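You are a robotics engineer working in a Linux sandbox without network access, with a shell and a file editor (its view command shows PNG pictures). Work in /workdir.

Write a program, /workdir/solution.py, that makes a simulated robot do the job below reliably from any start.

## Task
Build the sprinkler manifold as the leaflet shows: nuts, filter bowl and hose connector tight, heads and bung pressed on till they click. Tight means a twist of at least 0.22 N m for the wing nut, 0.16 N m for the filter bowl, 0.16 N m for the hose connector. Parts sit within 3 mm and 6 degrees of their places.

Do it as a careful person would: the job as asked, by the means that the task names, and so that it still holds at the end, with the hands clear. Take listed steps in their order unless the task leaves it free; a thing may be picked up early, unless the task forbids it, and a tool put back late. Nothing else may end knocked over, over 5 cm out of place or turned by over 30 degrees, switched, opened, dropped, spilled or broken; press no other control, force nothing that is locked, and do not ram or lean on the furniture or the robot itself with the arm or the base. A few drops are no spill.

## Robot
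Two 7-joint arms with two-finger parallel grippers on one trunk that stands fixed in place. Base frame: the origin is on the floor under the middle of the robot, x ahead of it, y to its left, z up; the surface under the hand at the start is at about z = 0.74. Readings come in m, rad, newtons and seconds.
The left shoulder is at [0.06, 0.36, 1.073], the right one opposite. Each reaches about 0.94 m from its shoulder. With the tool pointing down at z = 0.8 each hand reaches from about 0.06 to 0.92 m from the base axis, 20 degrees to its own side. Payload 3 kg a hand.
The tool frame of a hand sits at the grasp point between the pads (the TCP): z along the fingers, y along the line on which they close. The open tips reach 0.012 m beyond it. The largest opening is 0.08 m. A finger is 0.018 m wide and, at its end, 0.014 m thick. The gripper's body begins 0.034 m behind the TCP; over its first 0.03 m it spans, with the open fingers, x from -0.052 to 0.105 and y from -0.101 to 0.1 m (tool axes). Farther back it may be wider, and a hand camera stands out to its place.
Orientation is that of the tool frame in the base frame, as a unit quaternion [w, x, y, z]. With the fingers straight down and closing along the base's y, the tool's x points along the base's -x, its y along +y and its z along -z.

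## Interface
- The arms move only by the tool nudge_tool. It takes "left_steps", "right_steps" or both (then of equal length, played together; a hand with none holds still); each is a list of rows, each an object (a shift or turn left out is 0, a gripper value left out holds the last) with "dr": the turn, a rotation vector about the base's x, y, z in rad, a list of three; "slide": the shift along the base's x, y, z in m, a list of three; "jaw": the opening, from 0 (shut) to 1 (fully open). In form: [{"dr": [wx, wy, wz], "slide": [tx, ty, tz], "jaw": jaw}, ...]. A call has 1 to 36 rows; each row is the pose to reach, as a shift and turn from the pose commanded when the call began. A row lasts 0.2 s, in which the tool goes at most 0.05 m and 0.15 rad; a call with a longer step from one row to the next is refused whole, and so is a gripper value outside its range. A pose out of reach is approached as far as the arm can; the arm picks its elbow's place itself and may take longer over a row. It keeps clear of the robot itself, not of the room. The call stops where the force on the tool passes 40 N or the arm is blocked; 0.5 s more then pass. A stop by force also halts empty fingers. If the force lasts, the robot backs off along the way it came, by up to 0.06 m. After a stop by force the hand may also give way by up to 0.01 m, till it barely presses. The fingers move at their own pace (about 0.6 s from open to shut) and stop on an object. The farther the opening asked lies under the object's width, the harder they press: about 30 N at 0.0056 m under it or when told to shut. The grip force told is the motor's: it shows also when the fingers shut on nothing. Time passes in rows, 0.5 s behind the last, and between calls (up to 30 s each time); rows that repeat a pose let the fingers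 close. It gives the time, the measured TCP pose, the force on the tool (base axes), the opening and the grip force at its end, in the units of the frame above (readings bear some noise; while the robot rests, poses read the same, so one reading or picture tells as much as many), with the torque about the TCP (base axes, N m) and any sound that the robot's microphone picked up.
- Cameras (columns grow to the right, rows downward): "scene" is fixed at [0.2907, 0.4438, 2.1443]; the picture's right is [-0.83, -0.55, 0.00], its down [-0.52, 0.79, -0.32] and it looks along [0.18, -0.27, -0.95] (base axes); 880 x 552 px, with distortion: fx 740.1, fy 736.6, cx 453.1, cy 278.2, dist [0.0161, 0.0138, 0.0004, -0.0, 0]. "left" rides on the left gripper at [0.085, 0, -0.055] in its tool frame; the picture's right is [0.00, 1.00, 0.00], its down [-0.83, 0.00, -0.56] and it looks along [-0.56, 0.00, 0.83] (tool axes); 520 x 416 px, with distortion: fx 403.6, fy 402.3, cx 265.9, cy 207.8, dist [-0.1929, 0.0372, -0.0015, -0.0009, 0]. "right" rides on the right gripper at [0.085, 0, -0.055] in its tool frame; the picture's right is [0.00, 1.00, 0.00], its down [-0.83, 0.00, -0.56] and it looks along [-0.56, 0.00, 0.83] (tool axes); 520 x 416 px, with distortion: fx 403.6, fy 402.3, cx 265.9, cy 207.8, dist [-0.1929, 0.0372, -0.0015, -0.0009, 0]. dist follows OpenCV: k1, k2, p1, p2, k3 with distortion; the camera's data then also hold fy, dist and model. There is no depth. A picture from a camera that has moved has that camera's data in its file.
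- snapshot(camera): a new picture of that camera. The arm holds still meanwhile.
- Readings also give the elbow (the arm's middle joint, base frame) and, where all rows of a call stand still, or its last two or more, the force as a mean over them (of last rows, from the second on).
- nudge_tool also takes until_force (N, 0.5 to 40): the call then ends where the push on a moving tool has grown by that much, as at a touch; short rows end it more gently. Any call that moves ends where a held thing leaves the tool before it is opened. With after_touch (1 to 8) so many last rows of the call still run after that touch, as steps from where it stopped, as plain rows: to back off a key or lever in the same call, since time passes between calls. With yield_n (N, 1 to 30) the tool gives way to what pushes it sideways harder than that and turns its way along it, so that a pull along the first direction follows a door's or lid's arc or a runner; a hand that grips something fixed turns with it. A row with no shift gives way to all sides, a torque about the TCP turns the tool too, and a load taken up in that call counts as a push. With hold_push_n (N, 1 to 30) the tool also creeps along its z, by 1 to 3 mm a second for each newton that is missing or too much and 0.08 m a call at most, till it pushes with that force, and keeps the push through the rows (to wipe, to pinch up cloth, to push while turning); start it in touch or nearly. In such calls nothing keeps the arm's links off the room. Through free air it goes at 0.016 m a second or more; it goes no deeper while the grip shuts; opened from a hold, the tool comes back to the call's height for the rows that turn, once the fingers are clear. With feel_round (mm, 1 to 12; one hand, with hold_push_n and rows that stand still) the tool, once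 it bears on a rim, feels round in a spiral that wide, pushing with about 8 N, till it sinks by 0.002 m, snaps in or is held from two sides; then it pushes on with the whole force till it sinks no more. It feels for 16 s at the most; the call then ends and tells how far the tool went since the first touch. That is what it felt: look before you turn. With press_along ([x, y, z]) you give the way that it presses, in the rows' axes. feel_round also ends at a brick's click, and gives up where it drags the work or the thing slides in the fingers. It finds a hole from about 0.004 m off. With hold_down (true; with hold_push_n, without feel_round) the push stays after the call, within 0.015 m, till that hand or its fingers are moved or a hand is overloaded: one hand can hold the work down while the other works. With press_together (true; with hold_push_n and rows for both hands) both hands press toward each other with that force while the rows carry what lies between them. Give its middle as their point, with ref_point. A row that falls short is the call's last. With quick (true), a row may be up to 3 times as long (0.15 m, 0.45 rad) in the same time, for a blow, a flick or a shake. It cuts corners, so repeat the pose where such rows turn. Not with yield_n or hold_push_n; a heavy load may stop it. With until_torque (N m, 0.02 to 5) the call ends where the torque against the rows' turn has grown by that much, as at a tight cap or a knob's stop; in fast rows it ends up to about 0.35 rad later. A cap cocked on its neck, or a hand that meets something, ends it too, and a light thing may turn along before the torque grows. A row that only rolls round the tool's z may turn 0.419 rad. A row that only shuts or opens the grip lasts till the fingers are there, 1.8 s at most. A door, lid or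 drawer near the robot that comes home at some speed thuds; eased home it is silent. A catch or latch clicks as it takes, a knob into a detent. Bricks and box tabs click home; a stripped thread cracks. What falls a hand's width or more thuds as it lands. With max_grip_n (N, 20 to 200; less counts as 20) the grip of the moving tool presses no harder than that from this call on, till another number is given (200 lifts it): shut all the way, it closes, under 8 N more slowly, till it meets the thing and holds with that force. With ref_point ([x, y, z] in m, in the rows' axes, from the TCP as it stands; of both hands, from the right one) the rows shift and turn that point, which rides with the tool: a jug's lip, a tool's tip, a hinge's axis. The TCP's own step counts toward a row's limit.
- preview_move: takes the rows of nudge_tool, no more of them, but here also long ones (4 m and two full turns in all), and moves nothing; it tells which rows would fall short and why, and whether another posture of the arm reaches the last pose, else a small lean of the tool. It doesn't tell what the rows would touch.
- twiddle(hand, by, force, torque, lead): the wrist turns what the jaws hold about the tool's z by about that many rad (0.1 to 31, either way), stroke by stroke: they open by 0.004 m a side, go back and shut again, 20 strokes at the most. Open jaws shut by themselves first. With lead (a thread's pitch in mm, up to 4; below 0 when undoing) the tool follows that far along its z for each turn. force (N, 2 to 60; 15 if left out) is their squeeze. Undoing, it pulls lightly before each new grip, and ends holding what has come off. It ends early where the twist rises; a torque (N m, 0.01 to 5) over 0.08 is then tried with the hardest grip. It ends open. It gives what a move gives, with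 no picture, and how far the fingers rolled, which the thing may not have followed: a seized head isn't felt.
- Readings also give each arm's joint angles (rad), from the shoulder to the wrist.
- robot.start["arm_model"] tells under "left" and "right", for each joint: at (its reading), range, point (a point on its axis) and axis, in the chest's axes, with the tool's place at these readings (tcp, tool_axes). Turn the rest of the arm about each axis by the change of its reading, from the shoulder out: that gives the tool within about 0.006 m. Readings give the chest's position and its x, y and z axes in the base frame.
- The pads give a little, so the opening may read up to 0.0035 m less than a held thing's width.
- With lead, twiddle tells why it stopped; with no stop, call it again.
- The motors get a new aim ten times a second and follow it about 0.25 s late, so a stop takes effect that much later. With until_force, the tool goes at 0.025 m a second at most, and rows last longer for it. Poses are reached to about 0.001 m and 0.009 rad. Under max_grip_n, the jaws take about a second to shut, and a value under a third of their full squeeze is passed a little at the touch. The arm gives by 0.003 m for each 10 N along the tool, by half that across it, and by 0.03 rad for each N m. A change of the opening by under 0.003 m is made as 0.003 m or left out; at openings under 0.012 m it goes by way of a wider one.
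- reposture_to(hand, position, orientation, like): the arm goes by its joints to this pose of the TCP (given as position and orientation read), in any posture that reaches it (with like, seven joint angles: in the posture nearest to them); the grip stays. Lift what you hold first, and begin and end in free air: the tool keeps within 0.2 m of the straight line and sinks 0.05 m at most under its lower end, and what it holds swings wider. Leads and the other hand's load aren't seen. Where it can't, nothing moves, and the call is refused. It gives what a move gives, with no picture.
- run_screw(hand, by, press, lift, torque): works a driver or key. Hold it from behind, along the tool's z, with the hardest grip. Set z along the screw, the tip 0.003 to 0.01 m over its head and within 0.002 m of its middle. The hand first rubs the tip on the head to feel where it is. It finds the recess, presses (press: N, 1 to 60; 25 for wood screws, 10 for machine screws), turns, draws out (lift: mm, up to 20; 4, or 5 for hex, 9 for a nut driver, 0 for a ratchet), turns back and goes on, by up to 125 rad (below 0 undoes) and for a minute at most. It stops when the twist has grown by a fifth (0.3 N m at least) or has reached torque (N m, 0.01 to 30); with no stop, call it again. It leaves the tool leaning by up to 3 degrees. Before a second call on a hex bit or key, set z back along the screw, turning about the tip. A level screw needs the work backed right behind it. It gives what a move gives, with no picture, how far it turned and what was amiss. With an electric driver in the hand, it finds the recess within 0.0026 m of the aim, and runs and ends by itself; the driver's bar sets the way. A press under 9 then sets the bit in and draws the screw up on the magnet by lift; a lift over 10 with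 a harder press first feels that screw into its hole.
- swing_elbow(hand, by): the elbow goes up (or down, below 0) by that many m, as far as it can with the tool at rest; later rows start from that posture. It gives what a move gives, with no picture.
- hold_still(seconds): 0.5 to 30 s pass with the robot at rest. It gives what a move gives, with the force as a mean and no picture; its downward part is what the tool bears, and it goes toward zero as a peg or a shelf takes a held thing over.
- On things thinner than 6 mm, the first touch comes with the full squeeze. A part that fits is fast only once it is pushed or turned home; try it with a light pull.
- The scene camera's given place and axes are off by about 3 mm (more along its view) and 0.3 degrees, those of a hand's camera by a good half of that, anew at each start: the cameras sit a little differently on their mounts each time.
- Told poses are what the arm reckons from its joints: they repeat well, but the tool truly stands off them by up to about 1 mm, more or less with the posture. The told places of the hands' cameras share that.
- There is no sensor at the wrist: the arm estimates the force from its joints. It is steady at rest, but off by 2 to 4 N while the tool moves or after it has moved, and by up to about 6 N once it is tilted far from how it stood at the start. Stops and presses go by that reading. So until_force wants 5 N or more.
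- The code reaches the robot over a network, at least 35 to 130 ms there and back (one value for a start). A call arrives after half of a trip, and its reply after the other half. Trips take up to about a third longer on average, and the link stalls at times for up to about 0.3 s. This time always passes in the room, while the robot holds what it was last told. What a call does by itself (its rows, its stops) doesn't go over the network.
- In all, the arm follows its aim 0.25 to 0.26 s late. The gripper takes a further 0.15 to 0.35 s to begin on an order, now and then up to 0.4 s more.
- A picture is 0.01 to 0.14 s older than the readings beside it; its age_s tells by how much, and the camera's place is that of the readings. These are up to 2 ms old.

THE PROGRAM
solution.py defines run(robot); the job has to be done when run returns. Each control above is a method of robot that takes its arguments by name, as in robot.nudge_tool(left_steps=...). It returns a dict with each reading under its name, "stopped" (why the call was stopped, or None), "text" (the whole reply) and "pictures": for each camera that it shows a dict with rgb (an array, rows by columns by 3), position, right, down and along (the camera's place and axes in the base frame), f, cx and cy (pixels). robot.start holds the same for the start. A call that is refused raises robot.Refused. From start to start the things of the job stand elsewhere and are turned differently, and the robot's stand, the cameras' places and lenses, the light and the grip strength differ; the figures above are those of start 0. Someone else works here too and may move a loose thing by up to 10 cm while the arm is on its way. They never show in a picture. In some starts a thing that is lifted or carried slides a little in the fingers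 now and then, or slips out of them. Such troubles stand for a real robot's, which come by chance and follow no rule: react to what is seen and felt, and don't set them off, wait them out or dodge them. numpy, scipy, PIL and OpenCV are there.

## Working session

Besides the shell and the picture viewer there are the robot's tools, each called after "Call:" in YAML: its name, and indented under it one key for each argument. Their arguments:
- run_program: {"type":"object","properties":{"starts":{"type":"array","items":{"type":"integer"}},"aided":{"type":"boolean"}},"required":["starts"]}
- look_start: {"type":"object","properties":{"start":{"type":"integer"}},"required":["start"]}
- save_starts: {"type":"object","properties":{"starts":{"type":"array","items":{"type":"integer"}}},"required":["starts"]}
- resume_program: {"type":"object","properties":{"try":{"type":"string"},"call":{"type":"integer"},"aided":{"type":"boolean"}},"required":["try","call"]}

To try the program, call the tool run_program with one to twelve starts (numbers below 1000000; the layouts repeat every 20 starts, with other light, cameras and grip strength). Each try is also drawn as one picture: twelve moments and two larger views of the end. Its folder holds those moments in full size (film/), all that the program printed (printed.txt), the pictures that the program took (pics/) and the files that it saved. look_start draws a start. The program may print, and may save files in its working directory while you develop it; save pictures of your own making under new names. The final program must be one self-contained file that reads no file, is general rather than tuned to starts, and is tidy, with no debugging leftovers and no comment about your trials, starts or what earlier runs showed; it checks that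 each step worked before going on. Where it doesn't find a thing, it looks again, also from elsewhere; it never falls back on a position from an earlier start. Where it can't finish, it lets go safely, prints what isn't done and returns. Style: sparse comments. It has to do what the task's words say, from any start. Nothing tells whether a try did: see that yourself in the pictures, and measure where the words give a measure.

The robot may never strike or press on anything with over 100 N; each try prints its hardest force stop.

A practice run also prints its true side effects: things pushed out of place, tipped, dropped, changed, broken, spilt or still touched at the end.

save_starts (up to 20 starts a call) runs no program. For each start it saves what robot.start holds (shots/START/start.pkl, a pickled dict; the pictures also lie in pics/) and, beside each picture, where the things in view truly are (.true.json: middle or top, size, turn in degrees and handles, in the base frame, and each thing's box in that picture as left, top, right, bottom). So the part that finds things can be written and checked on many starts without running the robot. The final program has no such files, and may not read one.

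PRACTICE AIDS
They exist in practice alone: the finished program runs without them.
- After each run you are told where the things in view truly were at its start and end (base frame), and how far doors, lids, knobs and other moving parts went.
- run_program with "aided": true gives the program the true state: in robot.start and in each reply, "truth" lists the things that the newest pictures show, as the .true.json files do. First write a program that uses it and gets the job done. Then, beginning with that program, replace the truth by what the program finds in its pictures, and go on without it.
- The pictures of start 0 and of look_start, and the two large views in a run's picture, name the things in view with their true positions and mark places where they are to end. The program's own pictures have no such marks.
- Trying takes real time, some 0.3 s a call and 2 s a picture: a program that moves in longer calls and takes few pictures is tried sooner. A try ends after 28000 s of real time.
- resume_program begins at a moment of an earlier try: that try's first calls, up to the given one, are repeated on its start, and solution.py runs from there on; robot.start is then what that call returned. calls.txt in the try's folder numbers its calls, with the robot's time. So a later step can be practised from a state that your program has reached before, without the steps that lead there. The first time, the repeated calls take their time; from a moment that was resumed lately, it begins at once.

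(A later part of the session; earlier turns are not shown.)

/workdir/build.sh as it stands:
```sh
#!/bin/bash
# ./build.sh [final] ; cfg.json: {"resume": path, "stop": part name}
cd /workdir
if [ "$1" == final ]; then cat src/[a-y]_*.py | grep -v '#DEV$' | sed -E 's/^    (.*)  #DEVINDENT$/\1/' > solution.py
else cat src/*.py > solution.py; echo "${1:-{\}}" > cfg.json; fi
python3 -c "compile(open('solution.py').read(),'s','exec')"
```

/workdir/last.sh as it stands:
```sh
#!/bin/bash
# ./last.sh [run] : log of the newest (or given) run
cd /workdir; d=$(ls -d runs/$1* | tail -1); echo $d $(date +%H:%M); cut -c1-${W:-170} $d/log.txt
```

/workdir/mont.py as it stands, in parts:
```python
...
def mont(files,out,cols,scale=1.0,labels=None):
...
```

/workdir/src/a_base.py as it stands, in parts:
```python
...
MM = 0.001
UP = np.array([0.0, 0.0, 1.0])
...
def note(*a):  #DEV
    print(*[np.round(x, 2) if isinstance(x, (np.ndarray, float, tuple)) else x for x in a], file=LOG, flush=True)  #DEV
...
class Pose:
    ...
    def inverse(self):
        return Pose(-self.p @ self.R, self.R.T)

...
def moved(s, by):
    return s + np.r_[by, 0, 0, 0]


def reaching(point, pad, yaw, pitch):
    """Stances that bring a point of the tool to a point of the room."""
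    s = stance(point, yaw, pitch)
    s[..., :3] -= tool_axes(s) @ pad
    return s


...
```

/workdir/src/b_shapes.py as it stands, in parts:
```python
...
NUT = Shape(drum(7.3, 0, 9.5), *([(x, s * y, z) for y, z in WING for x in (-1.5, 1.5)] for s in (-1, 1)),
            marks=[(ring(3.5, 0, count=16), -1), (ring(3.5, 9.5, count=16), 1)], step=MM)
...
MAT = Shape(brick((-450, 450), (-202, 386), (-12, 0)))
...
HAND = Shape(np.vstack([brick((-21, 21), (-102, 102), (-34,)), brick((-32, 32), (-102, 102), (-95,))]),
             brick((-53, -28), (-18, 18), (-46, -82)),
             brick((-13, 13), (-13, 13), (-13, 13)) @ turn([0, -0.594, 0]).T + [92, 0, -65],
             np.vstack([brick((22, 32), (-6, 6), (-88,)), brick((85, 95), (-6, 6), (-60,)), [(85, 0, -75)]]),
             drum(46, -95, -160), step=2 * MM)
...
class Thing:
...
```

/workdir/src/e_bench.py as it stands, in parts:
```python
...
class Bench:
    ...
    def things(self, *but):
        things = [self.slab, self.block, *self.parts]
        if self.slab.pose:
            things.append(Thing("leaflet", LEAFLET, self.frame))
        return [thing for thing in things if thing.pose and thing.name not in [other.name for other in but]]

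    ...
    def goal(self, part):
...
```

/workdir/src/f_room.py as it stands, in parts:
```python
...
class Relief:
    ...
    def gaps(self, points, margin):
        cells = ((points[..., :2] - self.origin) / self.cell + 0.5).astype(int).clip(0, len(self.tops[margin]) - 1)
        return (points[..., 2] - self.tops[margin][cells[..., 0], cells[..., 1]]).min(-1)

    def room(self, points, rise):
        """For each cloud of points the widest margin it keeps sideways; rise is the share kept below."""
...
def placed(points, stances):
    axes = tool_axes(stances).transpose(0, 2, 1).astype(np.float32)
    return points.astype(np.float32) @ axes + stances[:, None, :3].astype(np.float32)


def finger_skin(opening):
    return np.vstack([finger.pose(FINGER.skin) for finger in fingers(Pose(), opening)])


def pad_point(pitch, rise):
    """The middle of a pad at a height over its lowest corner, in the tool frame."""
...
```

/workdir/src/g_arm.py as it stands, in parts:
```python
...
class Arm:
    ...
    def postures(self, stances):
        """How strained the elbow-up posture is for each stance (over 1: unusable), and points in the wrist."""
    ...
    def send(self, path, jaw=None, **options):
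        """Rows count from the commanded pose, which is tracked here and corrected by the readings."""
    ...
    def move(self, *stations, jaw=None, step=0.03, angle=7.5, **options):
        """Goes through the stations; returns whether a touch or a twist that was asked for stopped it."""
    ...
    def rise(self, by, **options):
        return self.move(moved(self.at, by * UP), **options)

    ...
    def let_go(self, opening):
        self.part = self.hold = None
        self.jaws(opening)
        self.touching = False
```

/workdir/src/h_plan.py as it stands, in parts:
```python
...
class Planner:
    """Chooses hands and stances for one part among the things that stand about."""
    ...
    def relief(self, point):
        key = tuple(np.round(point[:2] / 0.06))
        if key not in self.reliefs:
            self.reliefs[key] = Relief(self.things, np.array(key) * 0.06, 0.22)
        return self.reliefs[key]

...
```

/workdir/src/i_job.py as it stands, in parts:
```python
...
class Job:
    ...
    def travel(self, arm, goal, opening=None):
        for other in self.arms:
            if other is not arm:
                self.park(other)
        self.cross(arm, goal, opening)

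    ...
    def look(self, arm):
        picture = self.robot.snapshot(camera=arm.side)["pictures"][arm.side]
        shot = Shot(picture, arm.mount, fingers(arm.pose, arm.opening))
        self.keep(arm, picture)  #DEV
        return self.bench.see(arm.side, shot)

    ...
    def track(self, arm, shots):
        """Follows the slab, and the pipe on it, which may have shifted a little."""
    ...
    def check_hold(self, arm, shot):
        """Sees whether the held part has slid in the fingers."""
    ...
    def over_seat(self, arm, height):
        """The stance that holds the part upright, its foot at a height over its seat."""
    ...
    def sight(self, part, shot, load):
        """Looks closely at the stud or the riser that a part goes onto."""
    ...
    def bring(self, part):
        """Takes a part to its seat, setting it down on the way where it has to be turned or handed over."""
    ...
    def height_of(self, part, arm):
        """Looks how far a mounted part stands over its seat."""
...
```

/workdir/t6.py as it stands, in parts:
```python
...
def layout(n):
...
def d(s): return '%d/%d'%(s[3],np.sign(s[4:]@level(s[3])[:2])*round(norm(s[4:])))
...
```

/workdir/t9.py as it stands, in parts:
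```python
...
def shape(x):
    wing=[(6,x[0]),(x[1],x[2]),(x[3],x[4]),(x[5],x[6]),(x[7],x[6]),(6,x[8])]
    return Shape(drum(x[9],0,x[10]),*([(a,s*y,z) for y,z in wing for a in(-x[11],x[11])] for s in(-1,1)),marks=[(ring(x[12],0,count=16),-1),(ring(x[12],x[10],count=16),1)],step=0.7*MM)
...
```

```bash
cd /workdir && for r in 027 029 030 031 033 035; do echo $r; ls -l --time-style=full-iso runs/${r}_start3/ | awk '{print $7,$9}' | cut -c1-8,19- | sort | tr '\n' ';'; echo; grep '==' runs/${r}_start3/log.txt | sed 's/.*==//' | tr '\n' ';'; echo; done; nproc; ps aux --sort=-%cpu | head -5; ./py rp.py 035 697,718,738 "long riser" 0 ro
```

```text
027
 ;00:00:00 calls.txt;00:00:00 film.png;20:58:56 solution.py;21:00:23 cp_28.pkl;21:01:41 cp_47.pkl;21:06:16 log.txt;21:06:16 pics;21:06:16 shots.pkl;21:06:24 printed.txt;21:06:50 film;
 pipe call 28 t 52.5 cpu 15; left wing nut call 47 t 101.4 cpu 18;
029
 ;00:00:00 calls.txt;00:00:00 film.png;21:15:48 solution.py;21:15:49 cp_47.pkl;21:22:16 cp_169.pkl;21:24:06 pics;21:24:06 shots.pkl;21:24:08 log.txt;21:24:14 printed.txt;21:24:31 film;
 left wing nut call 47 t 101.4 cpu 0; right wing nut call 169 t 363.6 cpu 6;
030
 ;00:00:00 calls.txt;00:00:00 film.png;21:28:17 solution.py;21:35:18 cp_169.pkl;21:44:11 cp_307.pkl;21:45:08 cp_326.pkl;21:52:15 cp_402.pkl;21:53:49 pics;21:53:49 shots.pkl;21:54:14 log.txt;21:54:29 printed.txt;21:55:01 film;
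 right wing nut call 169 t 363.6 cpu 1; filter screen call 307 t 652.4 cpu 7; filter bowl call 326 t 688.2 cpu 8; bung call 402 t 879.9 cpu 13;
031
 ;00:00:00 calls.txt;00:00:00 film.png;21:56:30 solution.py;22:13:22 cp_402.pkl;22:14:46 cp_424.pkl;22:22:26 cp_536.pkl;22:27:24 pics;22:27:24 shots.pkl;22:27:29 log.txt;22:27:35 printed.txt;22:28:19 film;
 bung call 402 t 879.9 cpu 1; hose connector call 424 t 923.9 cpu 3; short riser's grommet call 536 t 1160.6 cpu 8;
033
 ;00:00:00 calls.txt;00:00:00 film.png;22:31:14 solution.py;22:39:53 cp_536.pkl;22:41:46 cp_563.pkl;22:43:41 cp_588.pkl;22:45:56 cp_614.pkl;22:47:57 cp_635.pkl;23:00:36 pics;23:00:36 shots.pkl;23:00:37 log.txt;23:00:41 printed.txt;23:01:42 film;23:10:07 cp_648.pkl;
 short riser's grommet call 536 t 1160.6 cpu 1; medium riser's grommet call 563 t 1224.9 cpu 4; long riser's grommet call 588 t 1279.8 cpu 6; short riser call 614 t 1337.2 cpu 7; medium riser call 635 t 1385.2 cpu 9;
035
 ;00:00:00 calls.txt;00:00:00 film.png;23:30:14 solution.py;23:31:39 cp_658.pkl;23:31:45 cp_662.pkl;23:33:40 cp_683.pkl;23:35:32 cp_705.pkl;23:37:20 cp_726.pkl;23:45:49 log.txt;23:45:49 pics;23:45:49 shots.pkl;23:45:54 printed.txt;23:46:47 film;
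 medium riser call 658 t 1430.8 cpu 1; long riser call 662 t 1434.8 cpu 1; green head call 683 t 1479.7 cpu 3; blue head call 705 t 1525.7 cpu 4; red head call 726 t 1568.4 cpu 5;
2
USER       PID %CPU %MEM    VSZ   RSS TTY      STAT START   TIME COMMAND
root         1  0.2  0.3  65012 12880 ?        S<Ll 20:47   0:22 /process_api --firecracker-init --addr 0.0.0.0:2024 --max-ws-buffer-size 32768 --block-local-connections --log-vsock-port 5002 --control-vsock-port 5001 --listen-vsock-port 2024 --tcp-readiness-only --auth-required
root      2658  0.1  0.0      0     0 ?        I    23:45   0:00 [kdamond.0]
root        43  0.0  0.0      0     0 ?        SN   20:47   0:00 [khugepaged]
```

View /workdir/v/a.png

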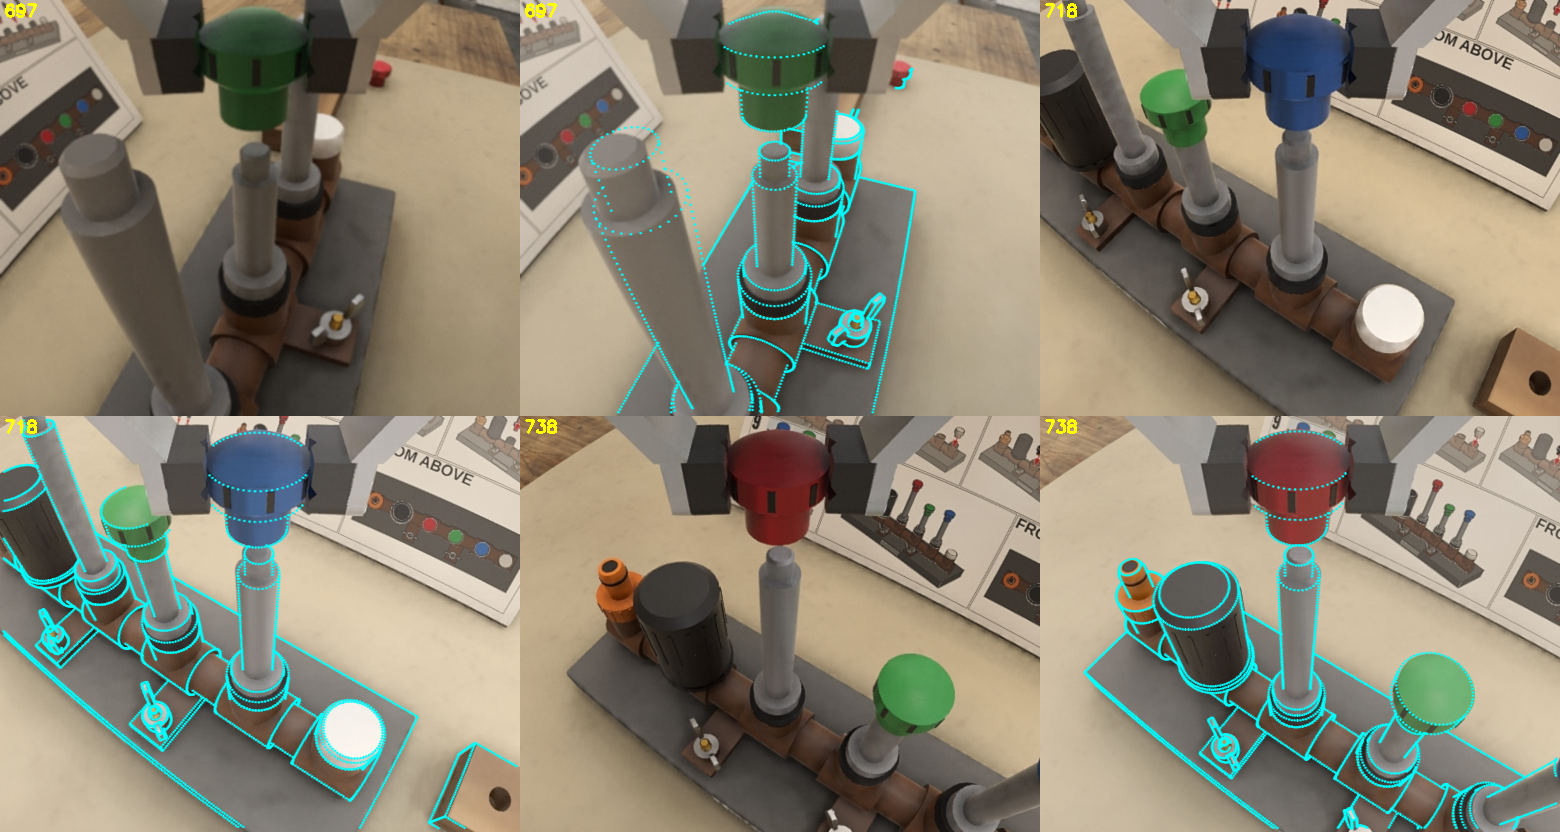

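```bash
cd /workdir
cat > x5.py <<'EOF'
def experiment(job):
    B=job.bench; arm=job.arms[1]; p=arm.part
    for t in B.things():
        if t.name!='leaflet' and t is not p: t.pose=Pose(t.pose.p,Rotation.from_matrix(t.pose.R).as_matrix())
    for t in B.parts[3:]:
        if t.mounted: t.pose=B.goal(t)
    def ins(arm,place,off):
        p=arm.part; rim=p.rim-p.seat[2]
        job.travel(arm, moved(place, (rim + 0.012) * UP))
        shot=job.look(arm); job.check_hold(arm,shot); job.track(arm,[shot]); job.sight(p,shot,arm.load)
        s=job.over_seat(arm,rim+0.003); D=lambda:((arm.pose*arm.hold).p-B.goal(p).p)*1000
        s=moved(s,np.r_[off,0]*MM)
        arm.move(s,step=0.004); arm.touching=True
        arm.move(moved(s,-0.012*UP),step=0.001,until_force=6); note('touch',D(),arm.reply['t'])
        arm.send(np.array([arm.at]*2),hold_push_n=13,feel_round=4,press_along=[0,0,-1])
        note('felt',D(),arm.reply['t'],arm.force,arm.stopped,[l for l in arm.reply['text'].split('\n') if 'fe' in l and 'pic' not in l][:3], [k for k in arm.reply if 'left' not in k and 'right' not in k])
        job.look(arm)
        arm.move(moved(arm.at,-0.03*UP),step=0.001,until_force=27); note('push',D(),arm.force)
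        p.pose,p.mounted,p.done=B.goal(p),True,True
        arm.let_go(arm.grasp.width+6*MM); arm.rise(0.035); job.height_of(p,arm); p.pose=B.goal(p)
    ins(arm,moved(arm.at,-0.031*UP),(1.7,1.0))
    offs=iter([(-1,1.7),(1.7,1),(-2.5,0)])
    job.insert=lambda arm,place: ins(arm,place,next(offs))
    for p in B.parts[12:15]: job.bring(p)
    raise SystemExit
EOF
./build.sh '{"resume":"/workdir/runs/033_start3/cp_648.pkl","exp":"x5.py"}'; (nohup bash -c 'sleep 60; top -b -n 1 | head -15' > /tmp/top.txt 2>&1 &)
```

```text
(no output)
```

Call:
resume_program:
  try: "033_start3"
  call: 648

```text
start 3: the program crashed; ended at 1486 s after 31 calls; force stops 0; side effects: none; picture: runs/036_start3/film.png
truly, at the start (base frame, m): manifold pipe middle [0.5, 0.001, 0.775], turned -95.0 degrees; rubber grommet middle [0.45, -0.403, 0.763], turned -4.0 degrees; long riser middle [0.655, -0.308, 0.818], turned -95.0 degrees; rubber grommet middle [0.427, -0.283, 0.763], turned -141.0 degrees; short riser middle [0.609, -0.33, 0.792], turned -18.0 degrees; rubber grommet middle [0.519, -0.45, 0.763], turned -9.0 degrees; medium riser middle [0.661, -0.249, 0.808], turned -95.0 degrees; filter screen middle [0.604, 0.317, 0.779], turned 92.0 degrees; wing nut middle [0.568, 0.244, 0.759], turned -169.0 degrees; wing nut middle [0.484, 0.299, 0.759], turned 69.0 degrees; red sprinkler head middle [0.595, -0.376, 0.765], turned 173.0 degrees; green sprinkler head middle [0.423, -0.357, 0.765], turned -102.0 degrees; blue sprinkler head middle [0.701, -0.443, 0.765], turned -123.0 degrees; filter bowl middle [0.698, 0.404, 0.773], turned -138.0 degrees; hose connector middle [0.527, 0.364, 0.768], turned 47.0 degrees; flushing bung middle [0.538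, 0.202, 0.765], turned -119.0 degrees
truly, at the end (base frame, m): manifold pipe middle [0.635, -0.011, 0.8], turned -95.0 degrees; rubber grommet middle [0.649, 0.009, 0.822], turned -67.0 degrees; long riser middle [0.709, 0.026, 0.783], turned 52.0 degrees; rubber grommet middle [0.645, -0.046, 0.821], turned -123.0 degrees; short riser middle [0.645, -0.046, 0.854], turned -165.0 degrees; rubber grommet middle [0.64, -0.101, 0.821], turned 52.0 degrees; medium riser middle [0.641, -0.099, 0.865], turned -105.0 degrees; wing nut middle [0.607, -0.054, 0.792], turned 53.0 degrees; wing nut middle [0.616, 0.038, 0.792], turned -119.0 degrees; red sprinkler head middle [0.595, -0.376, 0.765], turned 173.0 degrees; green sprinkler head middle [0.423, -0.357, 0.765], turned -102.0 degrees; blue sprinkler head middle [0.701, -0.443, 0.765], turned -123.0 degrees; filter bowl middle [0.655, 0.069, 0.845], turned -41.0 degrees; hose connector middle [0.66, 0.127, 0.833], turned 61.0 degrees; flushing bung middle [0.635, -0.15, 0.822], turned -149.0 degrees; mounting slab middle [0.647, -0.011, 0.775], turned -95.0 degrees
Traceback (most recent call last):
  File "solution.py", line 1790, in run
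    job = dev_hook(job)  #DEV
  File "solution.py", line 1884, in dev_hook
    if not experiment(job):
           ~~~~~~~~~~^^^^^
  File "exp", line 24, in experiment
  File "solution.py", line 1590, in bring
    return self.insert(move.grasp.arm, move.place)
           ~~~~~~~~~~~^^^^^^^^^^^^^^^^^^^^^^^^^^^^
  File "exp", line 23, in <lambda>
  File "exp", line 20, in ins
  File "solution.py", line 1645, in height_of
    raise Trouble(f"the {part.name} is not in its place")
<run_path>.Trouble: the long riser is not in its place
```

```bash
cd /workdir && W=700 ./last.sh | head -100; cat /tmp/top.txt
```

```text
runs/036_start3 23:53
[650]  hold 0.71 [0.1  0.05 0.07] 0.71 [0.05 0.05 0.16] -0.04 [0.91 0.82]
touch [ 1.19  0.27 15.67] 1414.5
felt [ 3.16  2.79 10.49] 1431.5 [-0.2 -0.3  6.5]  [] ['stopped', 'text', 't', 'chest position', 'chest axes', 'pictures']
[654]push [ 4.17  2.85 -0.7 ] [ 2.7  1.5 -0.1]
[658]  seen 0.46 0.94 [-0.1   0.14  2.56] -4.9 t 1440.0
[661][663] inspect long riser [(0.83, 0, 0, [294.0, 35.0, 66.0]), (0.83, 0, 0, [294.0, 35.0, 66.0])]
 move long riser right 0/0 30/0 8.46 True 0
[665]  hover 0.75 [0.89 0.97] [-0.5  -0.51 -0.12]
[669]  picked 0.79 13.2 [-0.6  -0.11 -0.27]
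[671]  hold 0.76 [0.32 0.05 0.18] 0.77 [0.47 0.04 0.37] 0.08 [0.86 0.81]
touch [-0.74  1.28 16.61] 1468.7
felt [-6.26 -0.83 10.37] 1476.1 [-0.2  1.   5.1] stopped in row 2 (right hand): it sank and bears again, or is held from two sides; the commanded pose is now the measured one [] ['stopped', 'text', 't', 'chest position', 'chest axes', 'pictures']
[675]push [ -4.36   0.47 -12.53] [-3.2  1.6 14.8]
[679]  seen 0.13 0.21 [-0.   -0.04  1.99] -4.87 t 1485.9
top - 23:48:46 up  3:01,  0 users,  load average: 0.00, 0.00, 0.00
Tasks: 83 total, 1 running, 82 sleep, 0 d-sleep, 0 stopped, 0 zombie
%Cpu(s):  2.4 us,  0.0 sy,  0.0 ni, 97.6 id,  0.0 wa,  0.0 hi,  0.0 si,  0.0 st 
MiB Mem :   3984.7 total,   3631.7 free,    350.2 used,    222.0 buff/cache     
MiB Swap:      0.0 total,      0.0 free,      0.0 used.   3634.5 avail Mem 

  PID USER      PR  NI    VIRT    RES    SHR S  %CPU  %MEM     TIME+ COMMAND
    1 root      10 -10   66148  13792   9956 S   0.0   0.3   0:22.76 process_a+
    2 root      20   0       0      0      0 S   0.0   0.0   0:00.00 kthreadd
    3 root      20   0       0      0      0 S   0.0   0.0   0:00.00 pool_work+
    4 root       0 -20       0      0      0 I   0.0   0.0   0:00.00 kworker/R+
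    5 root       0 -20       0      0      0 I   0.0   0.0   0:00.00 kworker/R+
    6 root       0 -20       0      0      0 I   0.0   0.0   0:00.00 kworker/R+
    7 root       0 -20       0      0      0 I   0.0   0.0   0:00.00 kworker/R+
    8 root       0 -20       0      0      0 I   0.0   0.0   0:00.00 kworker/R+
```

```bash
cd /workdir
cat t6.py; cat vis.py | head -60
```

```text
from vis import *
import sys
D=dataset()
class Rb: pass
def layout(n):
    rb=Rb(); rb.start=pickle.load(open('shots/%d/start.pkl'%n,'rb'))
    T=list(D[n+20]['T']) if n+20 in D else []
    for f in glob.glob('shots/%d/pics/*.true.json'%n):
        for t in json.load(open(f))['things']:
            if not any(k['name']==t['name'] and norm(np.array(k['centre'])-t['centre'])<0.012 for k in T): T.append(t)
    B=Bench(); by=lambda n:[t for t in T if t['name']==n]
    if by('mounting slab'): t=by('mounting slab')[0]; c=np.array(t['centre']); yaw=t['yaw']
    else:
        r=(by('long riser')+by('medium riser'))[0]; yaw=r['yaw']; c=np.array(r['centre'])-(0.295 if r['name'][0]=='l' else 0.235)*level(yaw)-0.035*level(yaw+90)
    yaw=wrap(yaw+90,180)-90
    B.frame=B.slab.pose=Pose([*c[:2],MAT_Z],about_z(yaw)); B.block.pose=B.frame*Pose([0.295,0.035,0])
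    used=[]
    for p in B.parts:
        c=[t for t in by(tname(p.name)) if not any(t is u for u in used)]
        if not c: continue
        t=c[0]; used.append(t); yw=t['yaw']
        if p.shape is NUT: yw-=90
        tilt=t['tilt'] if t['tilt'] in(0,180) else p.lying
        sup=t['foot_top_z'][0] if tilt in(0,180) else (MAT_Z if abs(B.frame.inverse()(t['centre'])[0])<0.455 else TABLE_Z)
        p.pose=resting(p,attitude(yw,tilt),np.array(t['centre']),sup).pose
    if not B.pipe.pose: B.pipe.pose=B.frame*Pose([0,-0.15,0])
    return B,[Arm(rb,s) for s in('left','right')]
def d(s): return '%d/%d'%(s[3],np.sign(s[4:]@level(s[3])[:2])*round(norm(s[4:])))
if __name__=='__main__':
  for n in [int(a) for a in sys.argv[1].split(',')]:
    B,A=layout(n); t0=time.time(); out=[]
    for p in B.parts:
        o=p.name.replace("riser's ",'')+':'
        J=object.__new__(Job); J.bench,J.arms=B,A
        if p.pose:
            J.inspect=lambda q:None
            def pick(q,m):
                global o,cur
                cur=q,m
                if q is not p: o+=' [%s]'%q.name
                if m.merit<3 or not m.final or norm(m.place[4:])>21: o+=' %s %s>%s m%.1f'%(m.grasp.arm.side[0],d(m.grasp.stance),d(m.place),m.merit)+'E'*int(m.grasp.endwise)
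            def set_down(a,pl):
                global o
                q,m=cur; q.pose=settled(q.at(m.landing)).pose; o+=' @%d,%d'%tuple(B.frame.inverse()(q.centre)[:2]*1000)+('LYING' if q.pose.tilt>1 else ' t%d'%m.landing.tilt)
            J.pick,J.set_down,J.insert=pick,set_down,lambda a,b:None
            try: J.bring(p)
            except Trouble as e: o+=' NONE'
        p.mounted=True
        p.pose=B.goal(p); P=Planner(B,A,p)
        if p.shape is NUT: r=Planner(B,A,p,(B.slab,B.pipe)).fork_stroke(); o+=' FORK '+(str((r[0].side[0],r[1].keywords['lean'],int(r[2]))) if r else 'NONE')
        if p.shape in(BOWL,CONNECTOR): r=P.gripping_stroke(); o+=' TURN '+(str((r[0].side[0],r[1].keywords['pitch'],int(r[2]),int(r[3]))) if r else 'NONE')
        if p.push and not P.pressing(): o+=' NOPRESS'
        if not o.endswith(':'): out.append(o)
    print(n,np.round(B.frame.p[:2],2),'%.0fs'%(time.time()-t0),' | '.join(out),flush=True)
from dev import *
import time
for _f in sorted(glob.glob('src/[a-y]_*.py')): exec(compile(open(_f).read(),_f,'exec'))
def mkshot(x,mount=None):
    p=dict(x['pic']); p['rgb']=cv2.imread(x['file'])[:,:,::-1]
    return Shot(p,mount or Pose(),fingers(Pose(x['p'],x['R']),x['open']))
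def tname(n):
    for k,v in (('grommet','rubber grommet'),('nut','wing nut'),('bung','flushing bung'),('pipe','manifold pipe'),('slab','mounting slab')):
        if n.endswith(k): return v
    return n.replace(' head',' sprinkler head')
def overlay(shot,things,others=(),scale=2,crop=None,gamma=1.0):
    im=cv2.resize(shot.rgb[:,:,::-1],None,fx=scale,fy=scale,interpolation=cv2.INTER_CUBIC)
    if gamma!=1: im=(255*(im/255.)**gamma).astype(np.uint8)
    for t in things:
        _,px,_=shot.contour(t,[o for o in list(things)+list(others) if o is not t])
        for p in px: cv2.circle(im,tuple((((p+0.5)*scale-0.5)*8).round().astype(int)),5,(255,255,0),-1,cv2.LINE_AA,3)
    if crop:
        c=(shot.project(things[0].centre)*scale).astype(int); h=crop*scale
        im=cv2.copyMakeBorder(im,2*h,2*h,2*h,2*h,cv2.BORDER_CONSTANT); c=c.clip(-h,np.array(shot.size)*scale+h)+2*h; im=im[c[1]-h:c[1]+h,c[0]-h:c[0]+h]
    return im[::-1,::-1].copy()
def classes(shot):
    im=np.full(shot.rgb.shape,(150,190,200),np.uint8)
    for k,c in dict(wood=(90,140,190),brown=(30,60,120),pale=(255,255,255),black=(0,0,0),yellow=(0,255,255),orange=(0,140,255),red=(0,0,255),green=(0,200,0),blue=(255,0,0)).items(): im[shot.colours[k]]=c
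    im[shot.colours['pale']&shot.colours['black']]=100; im[~shot.bench]//=2
    return im[::-1,::-1].copy()
```

```bash
cd /workdir && (./py t6.py 0,1,2,4,5,6,7,8,9 > /tmp/a.txt 2>&1 & ./py t6.py 10,11,12,13,14,15,16,17,18,19 > /tmp/b.txt 2>&1; wait); cat /tmp/a.txt /tmp/b.txt | sed 's/wing nut/nut/g; s/filter //g; s/hose //g' | cut -c1-900
cat > t12.py <<'EOF'
from t6 import *
ims=[]
for n in range(20):
    B,A=layout(n); s=0.42
    im=np.full((300,440,3),235,np.uint8)
    P=lambda p:np.c_[220-p[:,1]*1000*s,430-p[:,0]*1000*s].astype(np.int32)
    col=dict(pale=(140,140,140),wood=(90,140,190),brown=(30,60,120),black=(0,0,0),yellow=(0,200,200),orange=(0,140,255),red=(0,0,255),green=(0,200,0),blue=(255,0,0))
    for t in [Thing('mat',MAT,B.frame)]+B.things():
        for pc in t.shape.pieces: cv2.fillConvexPoly(im,cv2.convexHull(P(t.pose(pc))),(255,0,255) if t.shape is NUT else col.get(t.colour,(190,215,220) if t.name=='mat' else (255,255,255)))
        if t.shape is NUT: a=P(t.pose([[0,0,0],[0,0,.05]])); cv2.line(im,tuple(a[0]),tuple(a[1]),(255,0,255),1)
    for a in A: cv2.circle(im,tuple(P(a.shoulder[None])[0]),int(800*s),(0,0,0),1)
    ims.append(im)
mont(ims,'v/a.png',4,1,[str(n) for n in range(20)])
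EOF
./py t12.py
```

```text
0 [ 0.68 -0.  ] 29s left nut: r 37/35>30/-33 m4.4 @-61,-150 t22 FORK ('r', 10, 155) | right nut: [screen] r 49/0>60/0 m8.6 @-120,-151 t0 l -35/-10>-6/-10 m2.4 @0,-120LYING r -6/0>150/-58 m2.9 @-181,-154 t32 FORK ('l', 19, 50) | bowl: l 1/-10>-6/-10 m3.5 @-60,-111LYING r -6/30>90/-52 m4.0 @-1,-125 t8 TURN ('r', 0, 110, -40) | connector: l 78/-51>-120/36 m4.6 @-119,-152 t3 TURN ('l', 10, -55, -135) | short riser: r 50/0>219/0 m3.4 @-11,-140LYING l -141/-42>-120/55 m3.9
1 [0.78 0.04] 18s left nut: l -200/20>60/-48 m3.7 @-1,-151 t22 FORK ('l', 10, 70) | right nut: l -27/10>-185/10 m3.6 @0,-147LYING r -5/35>120/-45 m4.1 @0,-152 t9 FORK ('r', 19, 155) | bowl: l -36/0>-185/0 m3.4 @0,-111LYING r -5/38>120/-48 m3.9 @0,-152 t3 TURN ('l', 0, 55, -95) | connector: l -92/0>85/0 m3.8E @-120,-151LYING r -5/38>120/-49 m4.3 @0,-124 t2 TURN ('l', 10, -50, -135)
2 [0.64 0.12] 22s left nut: l -141/-45>-150/23 m3.9 @59,-150 t22 FORK ('r', 10, 170) | right nut: l 27/-20>5/-20 m3.2 @0,-120LYING r 5/10>120/-48 m3.7 @-2,-153 t31 FORK ('r', 19, 165) | bowl: l -139/20>-90/-58 m4.2 @-57,-152 t12 TURN ('l', 0, 60, -90) | connector: l 52/-20>5/-20 m3.7 @-119,-129LYING r 5/35>0/-48 m4.2 @0,-152 t6 TURN ('l', 10, -45, -130)
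4 [0.79 0.12] 16s left nut: l -105/-38>-120/30 m4.4 @-1,-151 t22 FORK ('l', 10, 80) | right nut: l 22/10>-120/-48 m4.1 @2,-126 t32 FORK ('r', 19, 160) | bowl: l 55/30>-89/30 m3.2E @-120,-152LYING r 1/30>-60/-52 m4.4 @1,-151 t8 TURN ('l', 0, 65, -85) | connector: l -2/-45>-90/35 m4.6 @-119,-152 t9 TURN ('l', 10, -50, -130) | long grommet: r 94/30>30/30 m4.0 | long riser: r -44/30>30/30 m5.7
5 [ 0.7  -0.02] 25s left nut: l -104/10>-30/-48 m3.7 @-178,-149 t31 FORK ('r', 10, 155) | right nut: [screen] l -7/-10>0/-10 m7.3 @-240,-152 t0 l -48/-20>-90/38 m4.4 @-362,-175 t31 FORK ('l', 19, 50) | bowl: l 77/-15>-93/-15 m3.0E @-60,-152LYING r 177/-38>120/44 m3.5 @-238,-173 t8 TURN ('l', 0, 50, -100) | connector: l -1/-48>-120/35 m4.8 @-119,-152 t6 TURN ('l', 10, -55, -135) | red head: r 169/20>120/-52 m4.6 @59,-125 t2
6 [0.75 0.05] 14s left nut: l -24/10>-90/-48 m4.1 @-57,-151 t31 FORK ('r', 10, 160) | right nut: FORK ('r', 19, 155) | bowl: l -36/-45>-120/41 m4.7 @-60,-151 t3 TURN ('l', 0, 55, -95) | connector: l -109/-51>-90/36 m3.6 @-179,-124 t3 TURN ('l', 10, -50, -135)
7 [0.74 0.05] 17s left nut: l -119/-30>-120/28 m-1.1 @237,-150 t31 FORK ('r', 10, 160) | right nut: l 6/-10>0/-10 m3.4 @0,-119LYING r 0/10>90/-48 m3.9 @57,-152 t31 FORK ('r', 19, 150) | bowl: l 2/-38>-120/40 m4.7 @-122,-123 t11 TURN ('l', 0, 55, -95) | connector: l -180/20>-150/-60 m2.4 @0,-174 t10 TURN ('l', 10, -50, -130)
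8 [0.69 0.03] 17s left nut: l 47/30>-30/-38 m4.3 @-59,-150 t22 FORK ('r', 10, 160) | right nut: l -5/10>-120/-48 m3.7 @2,-153 t31 FORK ('r', 19, 160) | bowl: l -85/38>-30/-48 m4.9 @-59,-151 t3 TURN ('l', 0, 55, -95) | connector: l 31/-10>-4/-10 m3.4 @-59,-129LYING r -4/33>120/-54 m3.9 @-59,-151 t2 TURN ('l', 10, -55, -135)
9 [ 0.77 -0.01] 44s left nut: [bung] l 3/-10>-150/-10 m7.2 @-360,99 t0 [screen] l -9/0>-30/0 m7.8 @119,-152 t0 [bung] l 0/10>0/10 m6.8 @180,-125 t0 [bowl] l 27/-45>-60/41 m4.9 @-360,99 t3 [bowl] l 0/10>-120/10 m7.6 @59,-175 t0 [bowl] r 30/-10>0/-10 m7.9 @240,-125 t0 [connector] l -62/38>-120/-45 m4.3 @-360,100 t6 [connector] l 0/10>-120/10 m7.6 @59,-175 t0 NONE FORK ('r', 10, 155) | right nut: l 67/10>-90/-48 m4.3 @-57,-152 t31 FORK ('l', 19, 50) | bowl: TURN ('l', 0, 55, -95) | connector: TURN ('l', 10, -45, -130) | long grommet: r -122/-15>92/-15 m3.9E @60,-152LYING l 1/35>-30/-32 m4.4 @-59,-150 t11 | red head: r 45/30>150/-60 m3.8 @-62,-178LYING r 150/-38>-30/37 m4.9
10 [0.69 0.01] 21s left nut: l -86/38>-30/-42 m5.2 @-59,-151 t9 FORK ('r', 10, 160) | right nut: l -49/-30>-90/28 m0.1 @-262,99 t31 FORK NONE | bowl: l 27/-30>-120/52 m4.7 @-61,-151 t8 TURN ('r', 0, 110, -40) | connector: l -59/33>-30/-47 m4.1 @-60,-152 t9 TURN ('l', 10, -55, -135)
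11 [0.8  0.02] 18s pipe: r 0/0>0/0 m5.5 @-39,-164 t0 | left nut: l 54/10>0/-48 m3.6 @-299,-149 t31 FORK ('l', 10, 65) | right nut: l -26/-10>0/48 m-1.0 @180,-127 t31 FORK ('l', 19, 55) | bowl: l -93/-45>-90/37 m4.6 @-121,-125 t8 TURN ('l', 0, 55, -95) | connector: l 2/-10>0/-10 m3.7 @-180,-156LYING r 0/41>120/-46 m4.2 @-59,-151 t2 TURN ('l', 10, -45, -130)
12 [ 0.79 -0.01] 16s left nut: l -32/20>-90/-48 m4.4 @-118,-152 t22 FORK ('r', 10, 155) | right nut: l 102/0>-150/-58 m2.7 @1,-177 t32 FORK ('l', 19, 55) | bowl: l -127/-48>-90/38 m4.2 @-180,-124 t3 TURN ('l', 0, 55, -95) | bung: l 5/0>-30/0 m8.2 @0,-125 t0 | connector: l -5/0>-179/0 m3.4 @-120,-129LYING r 1/30>120/-57 m3.9 @-59,-151 t2 TURN ('l', 10, -45, -130)
13 [0.75 0.09] 19s left nut: l -82/10>-90/-48 m3.8 @-57,-125 t31 FORK ('r', 10, 155) | right nut: l -95/-20>-120/38 m-2.0 @117,-173 t31 FORK ('r', 19, 155) | bowl: l -5/-30>-90/52 m4.3 @-61,-151 t8 TURN ('l', 0, 60, -90) | connector: l 5/0>-175/0 m3.4 @-59,-156LYING r 5/38>120/-49 m3.9 @0,-151 t2 TURN ('l', 10, -45, -125)
14 [0.8  0.04] 19s left nut: l 87/10>-90/-48 m3.7 @-57,-151 t31 FORK ('l', 10, 70) | right nut: [bowl] l -181/20>0/20 m6.0 @-259,87LYING l 11/0>-150/-58 m3.3 @61,-177 t31 FORK ('r', 19, 150) | bowl: l -180/-20>-1/-20 m3.7 @-119,-112LYING r -1/30>120/-52 m4.2 @-1,-125 t8 TURN ('l', 0, 55, -95) | bung: l -50/30>-60/30 m5.6 | connector: l -102/0>-91/0 m3.4E @-60,-152LYING r -1/41>120/-46 m3.9 @0,-151 t2 TURN ('l', 10, -45, -130)
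15 [0.8  0.11] 17s left nut: r -7/30>120/-50 m4.7 @59,-152 t9 FORK ('l', 10, 80) | right nut: l 35/0>-150/-58 m3.0 @121,-177 t32 FORK ('r', 19, 160) | bowl: l 19/0>-180/0 m3.5 @0,-111LYING r 0/41>120/-45 m4.0 @59,-125 t3 TURN ('l', 0, 60, -90) | connector: l -40/0>-180/0 m3.3 @0,-129LYING r 0/41>150/-42 m3.8 @0,-151 t6 TURN ('l', 10, -50, -130) | long grommet: r 82/30>30/30 m4.0 | long riser: r -44/30>30/30 m5.7 | red head: r 32/30>30/30 m5.2
16 [0.67 0.16] 15s left nut: l -120/30>-30/-38 m4.9 @-58,-150 t22 FORK ('r', 10, 170) | right nut: l 127/0>-150/-58 m2.7 @181,-177 t32 FORK ('r', 19, 165) | bowl: l -43/-38>-120/48 m4.7 @0,-151 t3 TURN ('l', 0, 65, -85) | connector: l -42/35>-90/-52 m3.9 @-60,-151 t2 TURN ('l', 10, -45, -130)
17 [ 0.82 -0.08] 21s pipe: NONE | left nut: l -147/30>-120/-50 m4.7 @-59,-152 t9 FORK ('r', 10, 150) | right nut: r 25/20>120/-48 m4.4 @-61,-153 t22 FORK ('r', 19, 135) | bowl: l 7/10>-185/10 m3.4 @-120,-139LYING r -5/38>-60/-48 m3.9 @-59,-151 t3 TURN ('r', 20, 65, -15) | connector: l -45/0>-185/0 m3.4 @-120,-129LYING r -5/41>120/-46 m3.9 @-59,-124 t2 TURN ('l', 20, -45, -80)
18 [0.72 0.11] 18s left nut: l -88/20>0/-48 m3.3 @-239,-123 t22 FORK ('r', 10, 165) | right nut: NONE FORK ('r', 19, 160) | bowl: l 14/-51>-120/35 m4.9 @0,-151 t3 TURN ('l', 0, 60, -90) | connector: l 12/-10>2/-10 m3.5 @-59,-129LYING r 2/38>120/-49 m4.0 @0,-151 t3 TURN ('l', 10, -45, -130)
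19 [0.67 0.04] 17s left nut: l -73/-38>-150/20 m3.7 @-61,-149 t32 FORK ('r', 10, 160) | right nut: r 254/0>150/-58 m2.6 @-121,-177 t32 FORK NONE | bowl: r 217/-30>120/52 m3.3 @61,-151 t8 TURN ('l', 0, 55, -95) | connector: l -94/41>-90/-46 m4.6 @-120,-151 t3 TURN ('l', 10, -50, -135)
```

View /workdir/v/a.png

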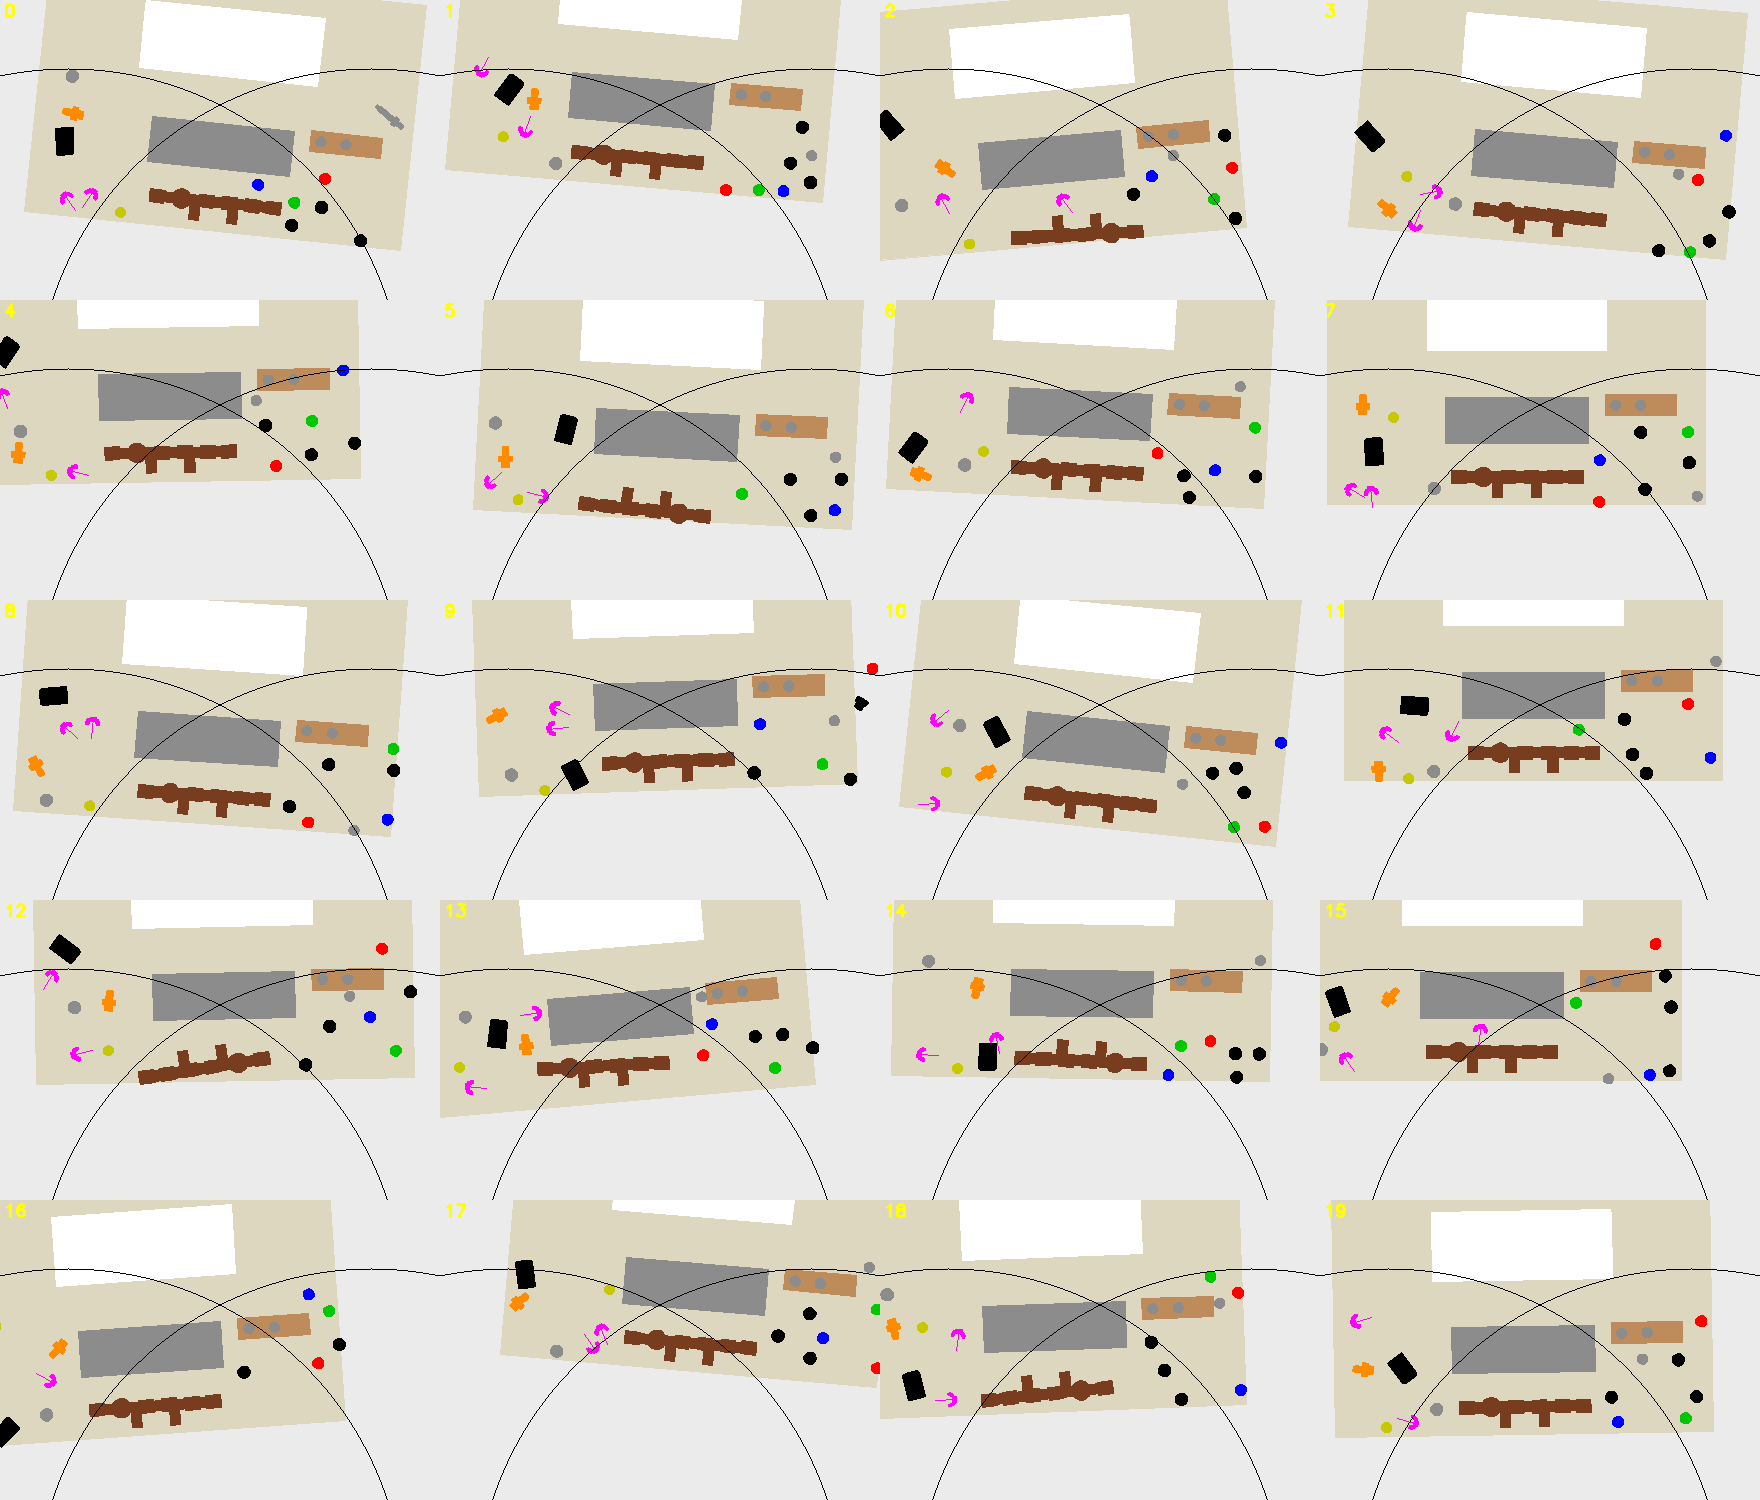

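```bash
cd /workdir && cat > t13.py <<'EOF'
from t6 import *
def why(P,arm,S,opening):
    rel=P.relief(S[0]); st,wr=arm.postures(S)
    return [(d(s),int(a),int(b),round(float(c),2),bool(e),q.round(2).tolist()) for s,a,b,c,e,q in zip(S,rel.room(placed(finger_skin(opening),S),0),rel.room(placed(HAND.skin,S),.4),st,(P.overall.gaps(wr,32)>.06)&(P.overall.gaps(wr,64)>.035),arm.q)]
if __name__=='__main__':
  B,A=layout(17); p=B.pipe; P=Planner(B,A,p)
  for pose in (p.pose,B.goal(p)):
    for arm in A:
        S=np.array([reaching(pose(p.handle([0,0,p.grip[0]])),pad_point(k,p.rise),(pose*p.handle).yaw,k) for k in (0,10,20,30)])
        for w in why(P,arm,S,p.grip[1]+.009): print(arm.side,w)
  for n in (7,9,13,17,18,10):
    B,A=layout(n)
    print(n,[(q.name[:9],(B.frame.inverse()(q.centre)[:2]*1000).round().tolist(),round(q.pose.yaw)) for q in B.parts[1:7] if q.pose])
EOF
./py t13.py
```

```text
left ('-5/0', 8, 8, 0.0, True, [0.58, 0.99, -0.0, 1.26, 0.0, 0.9, 0.5])
left ('-5/10', 8, 8, 0.28, True, [0.6, 0.91, -0.0, 1.45, -0.14, 0.64, 0.61])
left ('-5/20', 8, 8, 0.83, True, [0.6, 0.87, -0.01, 1.58, -0.39, 0.42, 0.84])
left ('-5/30', 8, 8, 1.17, True, [0.59, 0.86, -0.04, 1.62, -0.83, 0.28, 1.24])
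right ('-5/0', 8, 8, 0.0, True, [0.46, 0.82, -0.0, 1.57, 0.0, 0.75, 0.54])
right ('-5/10', 8, 8, 0.58, True, [0.47, 0.77, -0.01, 1.72, -0.18, 0.52, 0.7])
right ('-5/20', 8, 8, 1.04, True, [0.47, 0.74, -0.02, 1.8, -0.52, 0.33, 1.02])
right ('-5/30', 8, 8, 1.24, True, [0.47, 0.75, -0.05, 1.81, -1.05, 0.25, 1.51])
left ('-5/0', 8, 8, 346.75, True, [0.51, 1.5, -0.0, 0.55, 0.0, 1.51, 0.42])
left ('-5/10', 8, 8, 80.11, True, [0.53, 1.59, -0.0, 0.55, -0.07, 1.26, 0.45])
left ('-5/20', 8, 8, 66.4, True, [0.54, 1.44, -0.01, 0.55, -0.17, 0.95, 0.53])
left ('-5/30', 8, 8, 0.48, True, [0.54, 1.25, -0.01, 0.86, -0.38, 0.59, 0.71])
right ('-5/0', 8, 8, 83.54, True, [0.37, 1.41, 0.0, 0.55, -0.0, 1.32, 0.46])
right ('-5/10', 8, 8, 0.12, True, [0.39, 1.13, -0.0, 0.97, -0.1, 0.9, 0.53])
right ('-5/20', 8, 8, 0.34, True, [0.39, 1.03, -0.01, 1.21, -0.26, 0.61, 0.67])
right ('-5/30', 8, 8, 0.85, True, [0.39, 0.99, -0.02, 1.32, -0.55, 0.41, 0.93])
7 [('left wing', [-398.0, -164.0], -120), ('right win', [-347.0, -168.0], -174), ('filter sc', [-294.0, 6.0], -189), ('filter bo', [-340.0, -75.0], 2), ('bung', [-197.0, -163.0], 49), ('hose conn', [-367.0, 37.0], 0)]
9 [('left wing', [-274.0, -47.0], -85), ('right win', [-265.0, 4.0], -113), ('filter sc', [-294.0, -194.0], -219), ('filter bo', [-222.0, -158.0], 27), ('bung', [-373.0, -154.0], -207), ('hose conn', [-403.0, -13.0], -242)]
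13 [('left wing', [-196.0, 26.0], -262), ('right win', [-372.0, -136.0], -95), ('filter sc', [-391.0, -88.0], -205), ('filter bo', [-294.0, -16.0], -5), ('bung', [-368.0, 31.0], -260), ('hose conn', [-229.0, -47.0], 5)]
17 [('left wing', [-216.0, -120.0], -155), ('right win', [-228.0, -169.0], 33), ('filter sc', [-204.0, -25.0], 47), ('filter bo', [-406.0, -6.0], 7), ('bung', [-316.0, -182.0], 78), ('hose conn', [-414.0, -72.0], -46)]
18 [('left wing', [-229.0, -8.0], -188), ('right win', [-250.0, -165.0], -268), ('filter sc', [-315.0, 9.0], -114), ('filter bo', [-340.0, -128.0], 14), ('bung', [-396.0, 90.0], 62), ('hose conn', [-383.0, 7.0], -168)]
10 [('left wing', [-386.0, 10.0], -49), ('right win', [-366.0, -185.0], -266), ('filter sc', [-347.0, -108.0], -102), ('filter bo', [-238.0, 0.0], 28), ('bung', [-327.0, 6.0], -95), ('hose conn', [-254.0, -101.0], -239)]
```

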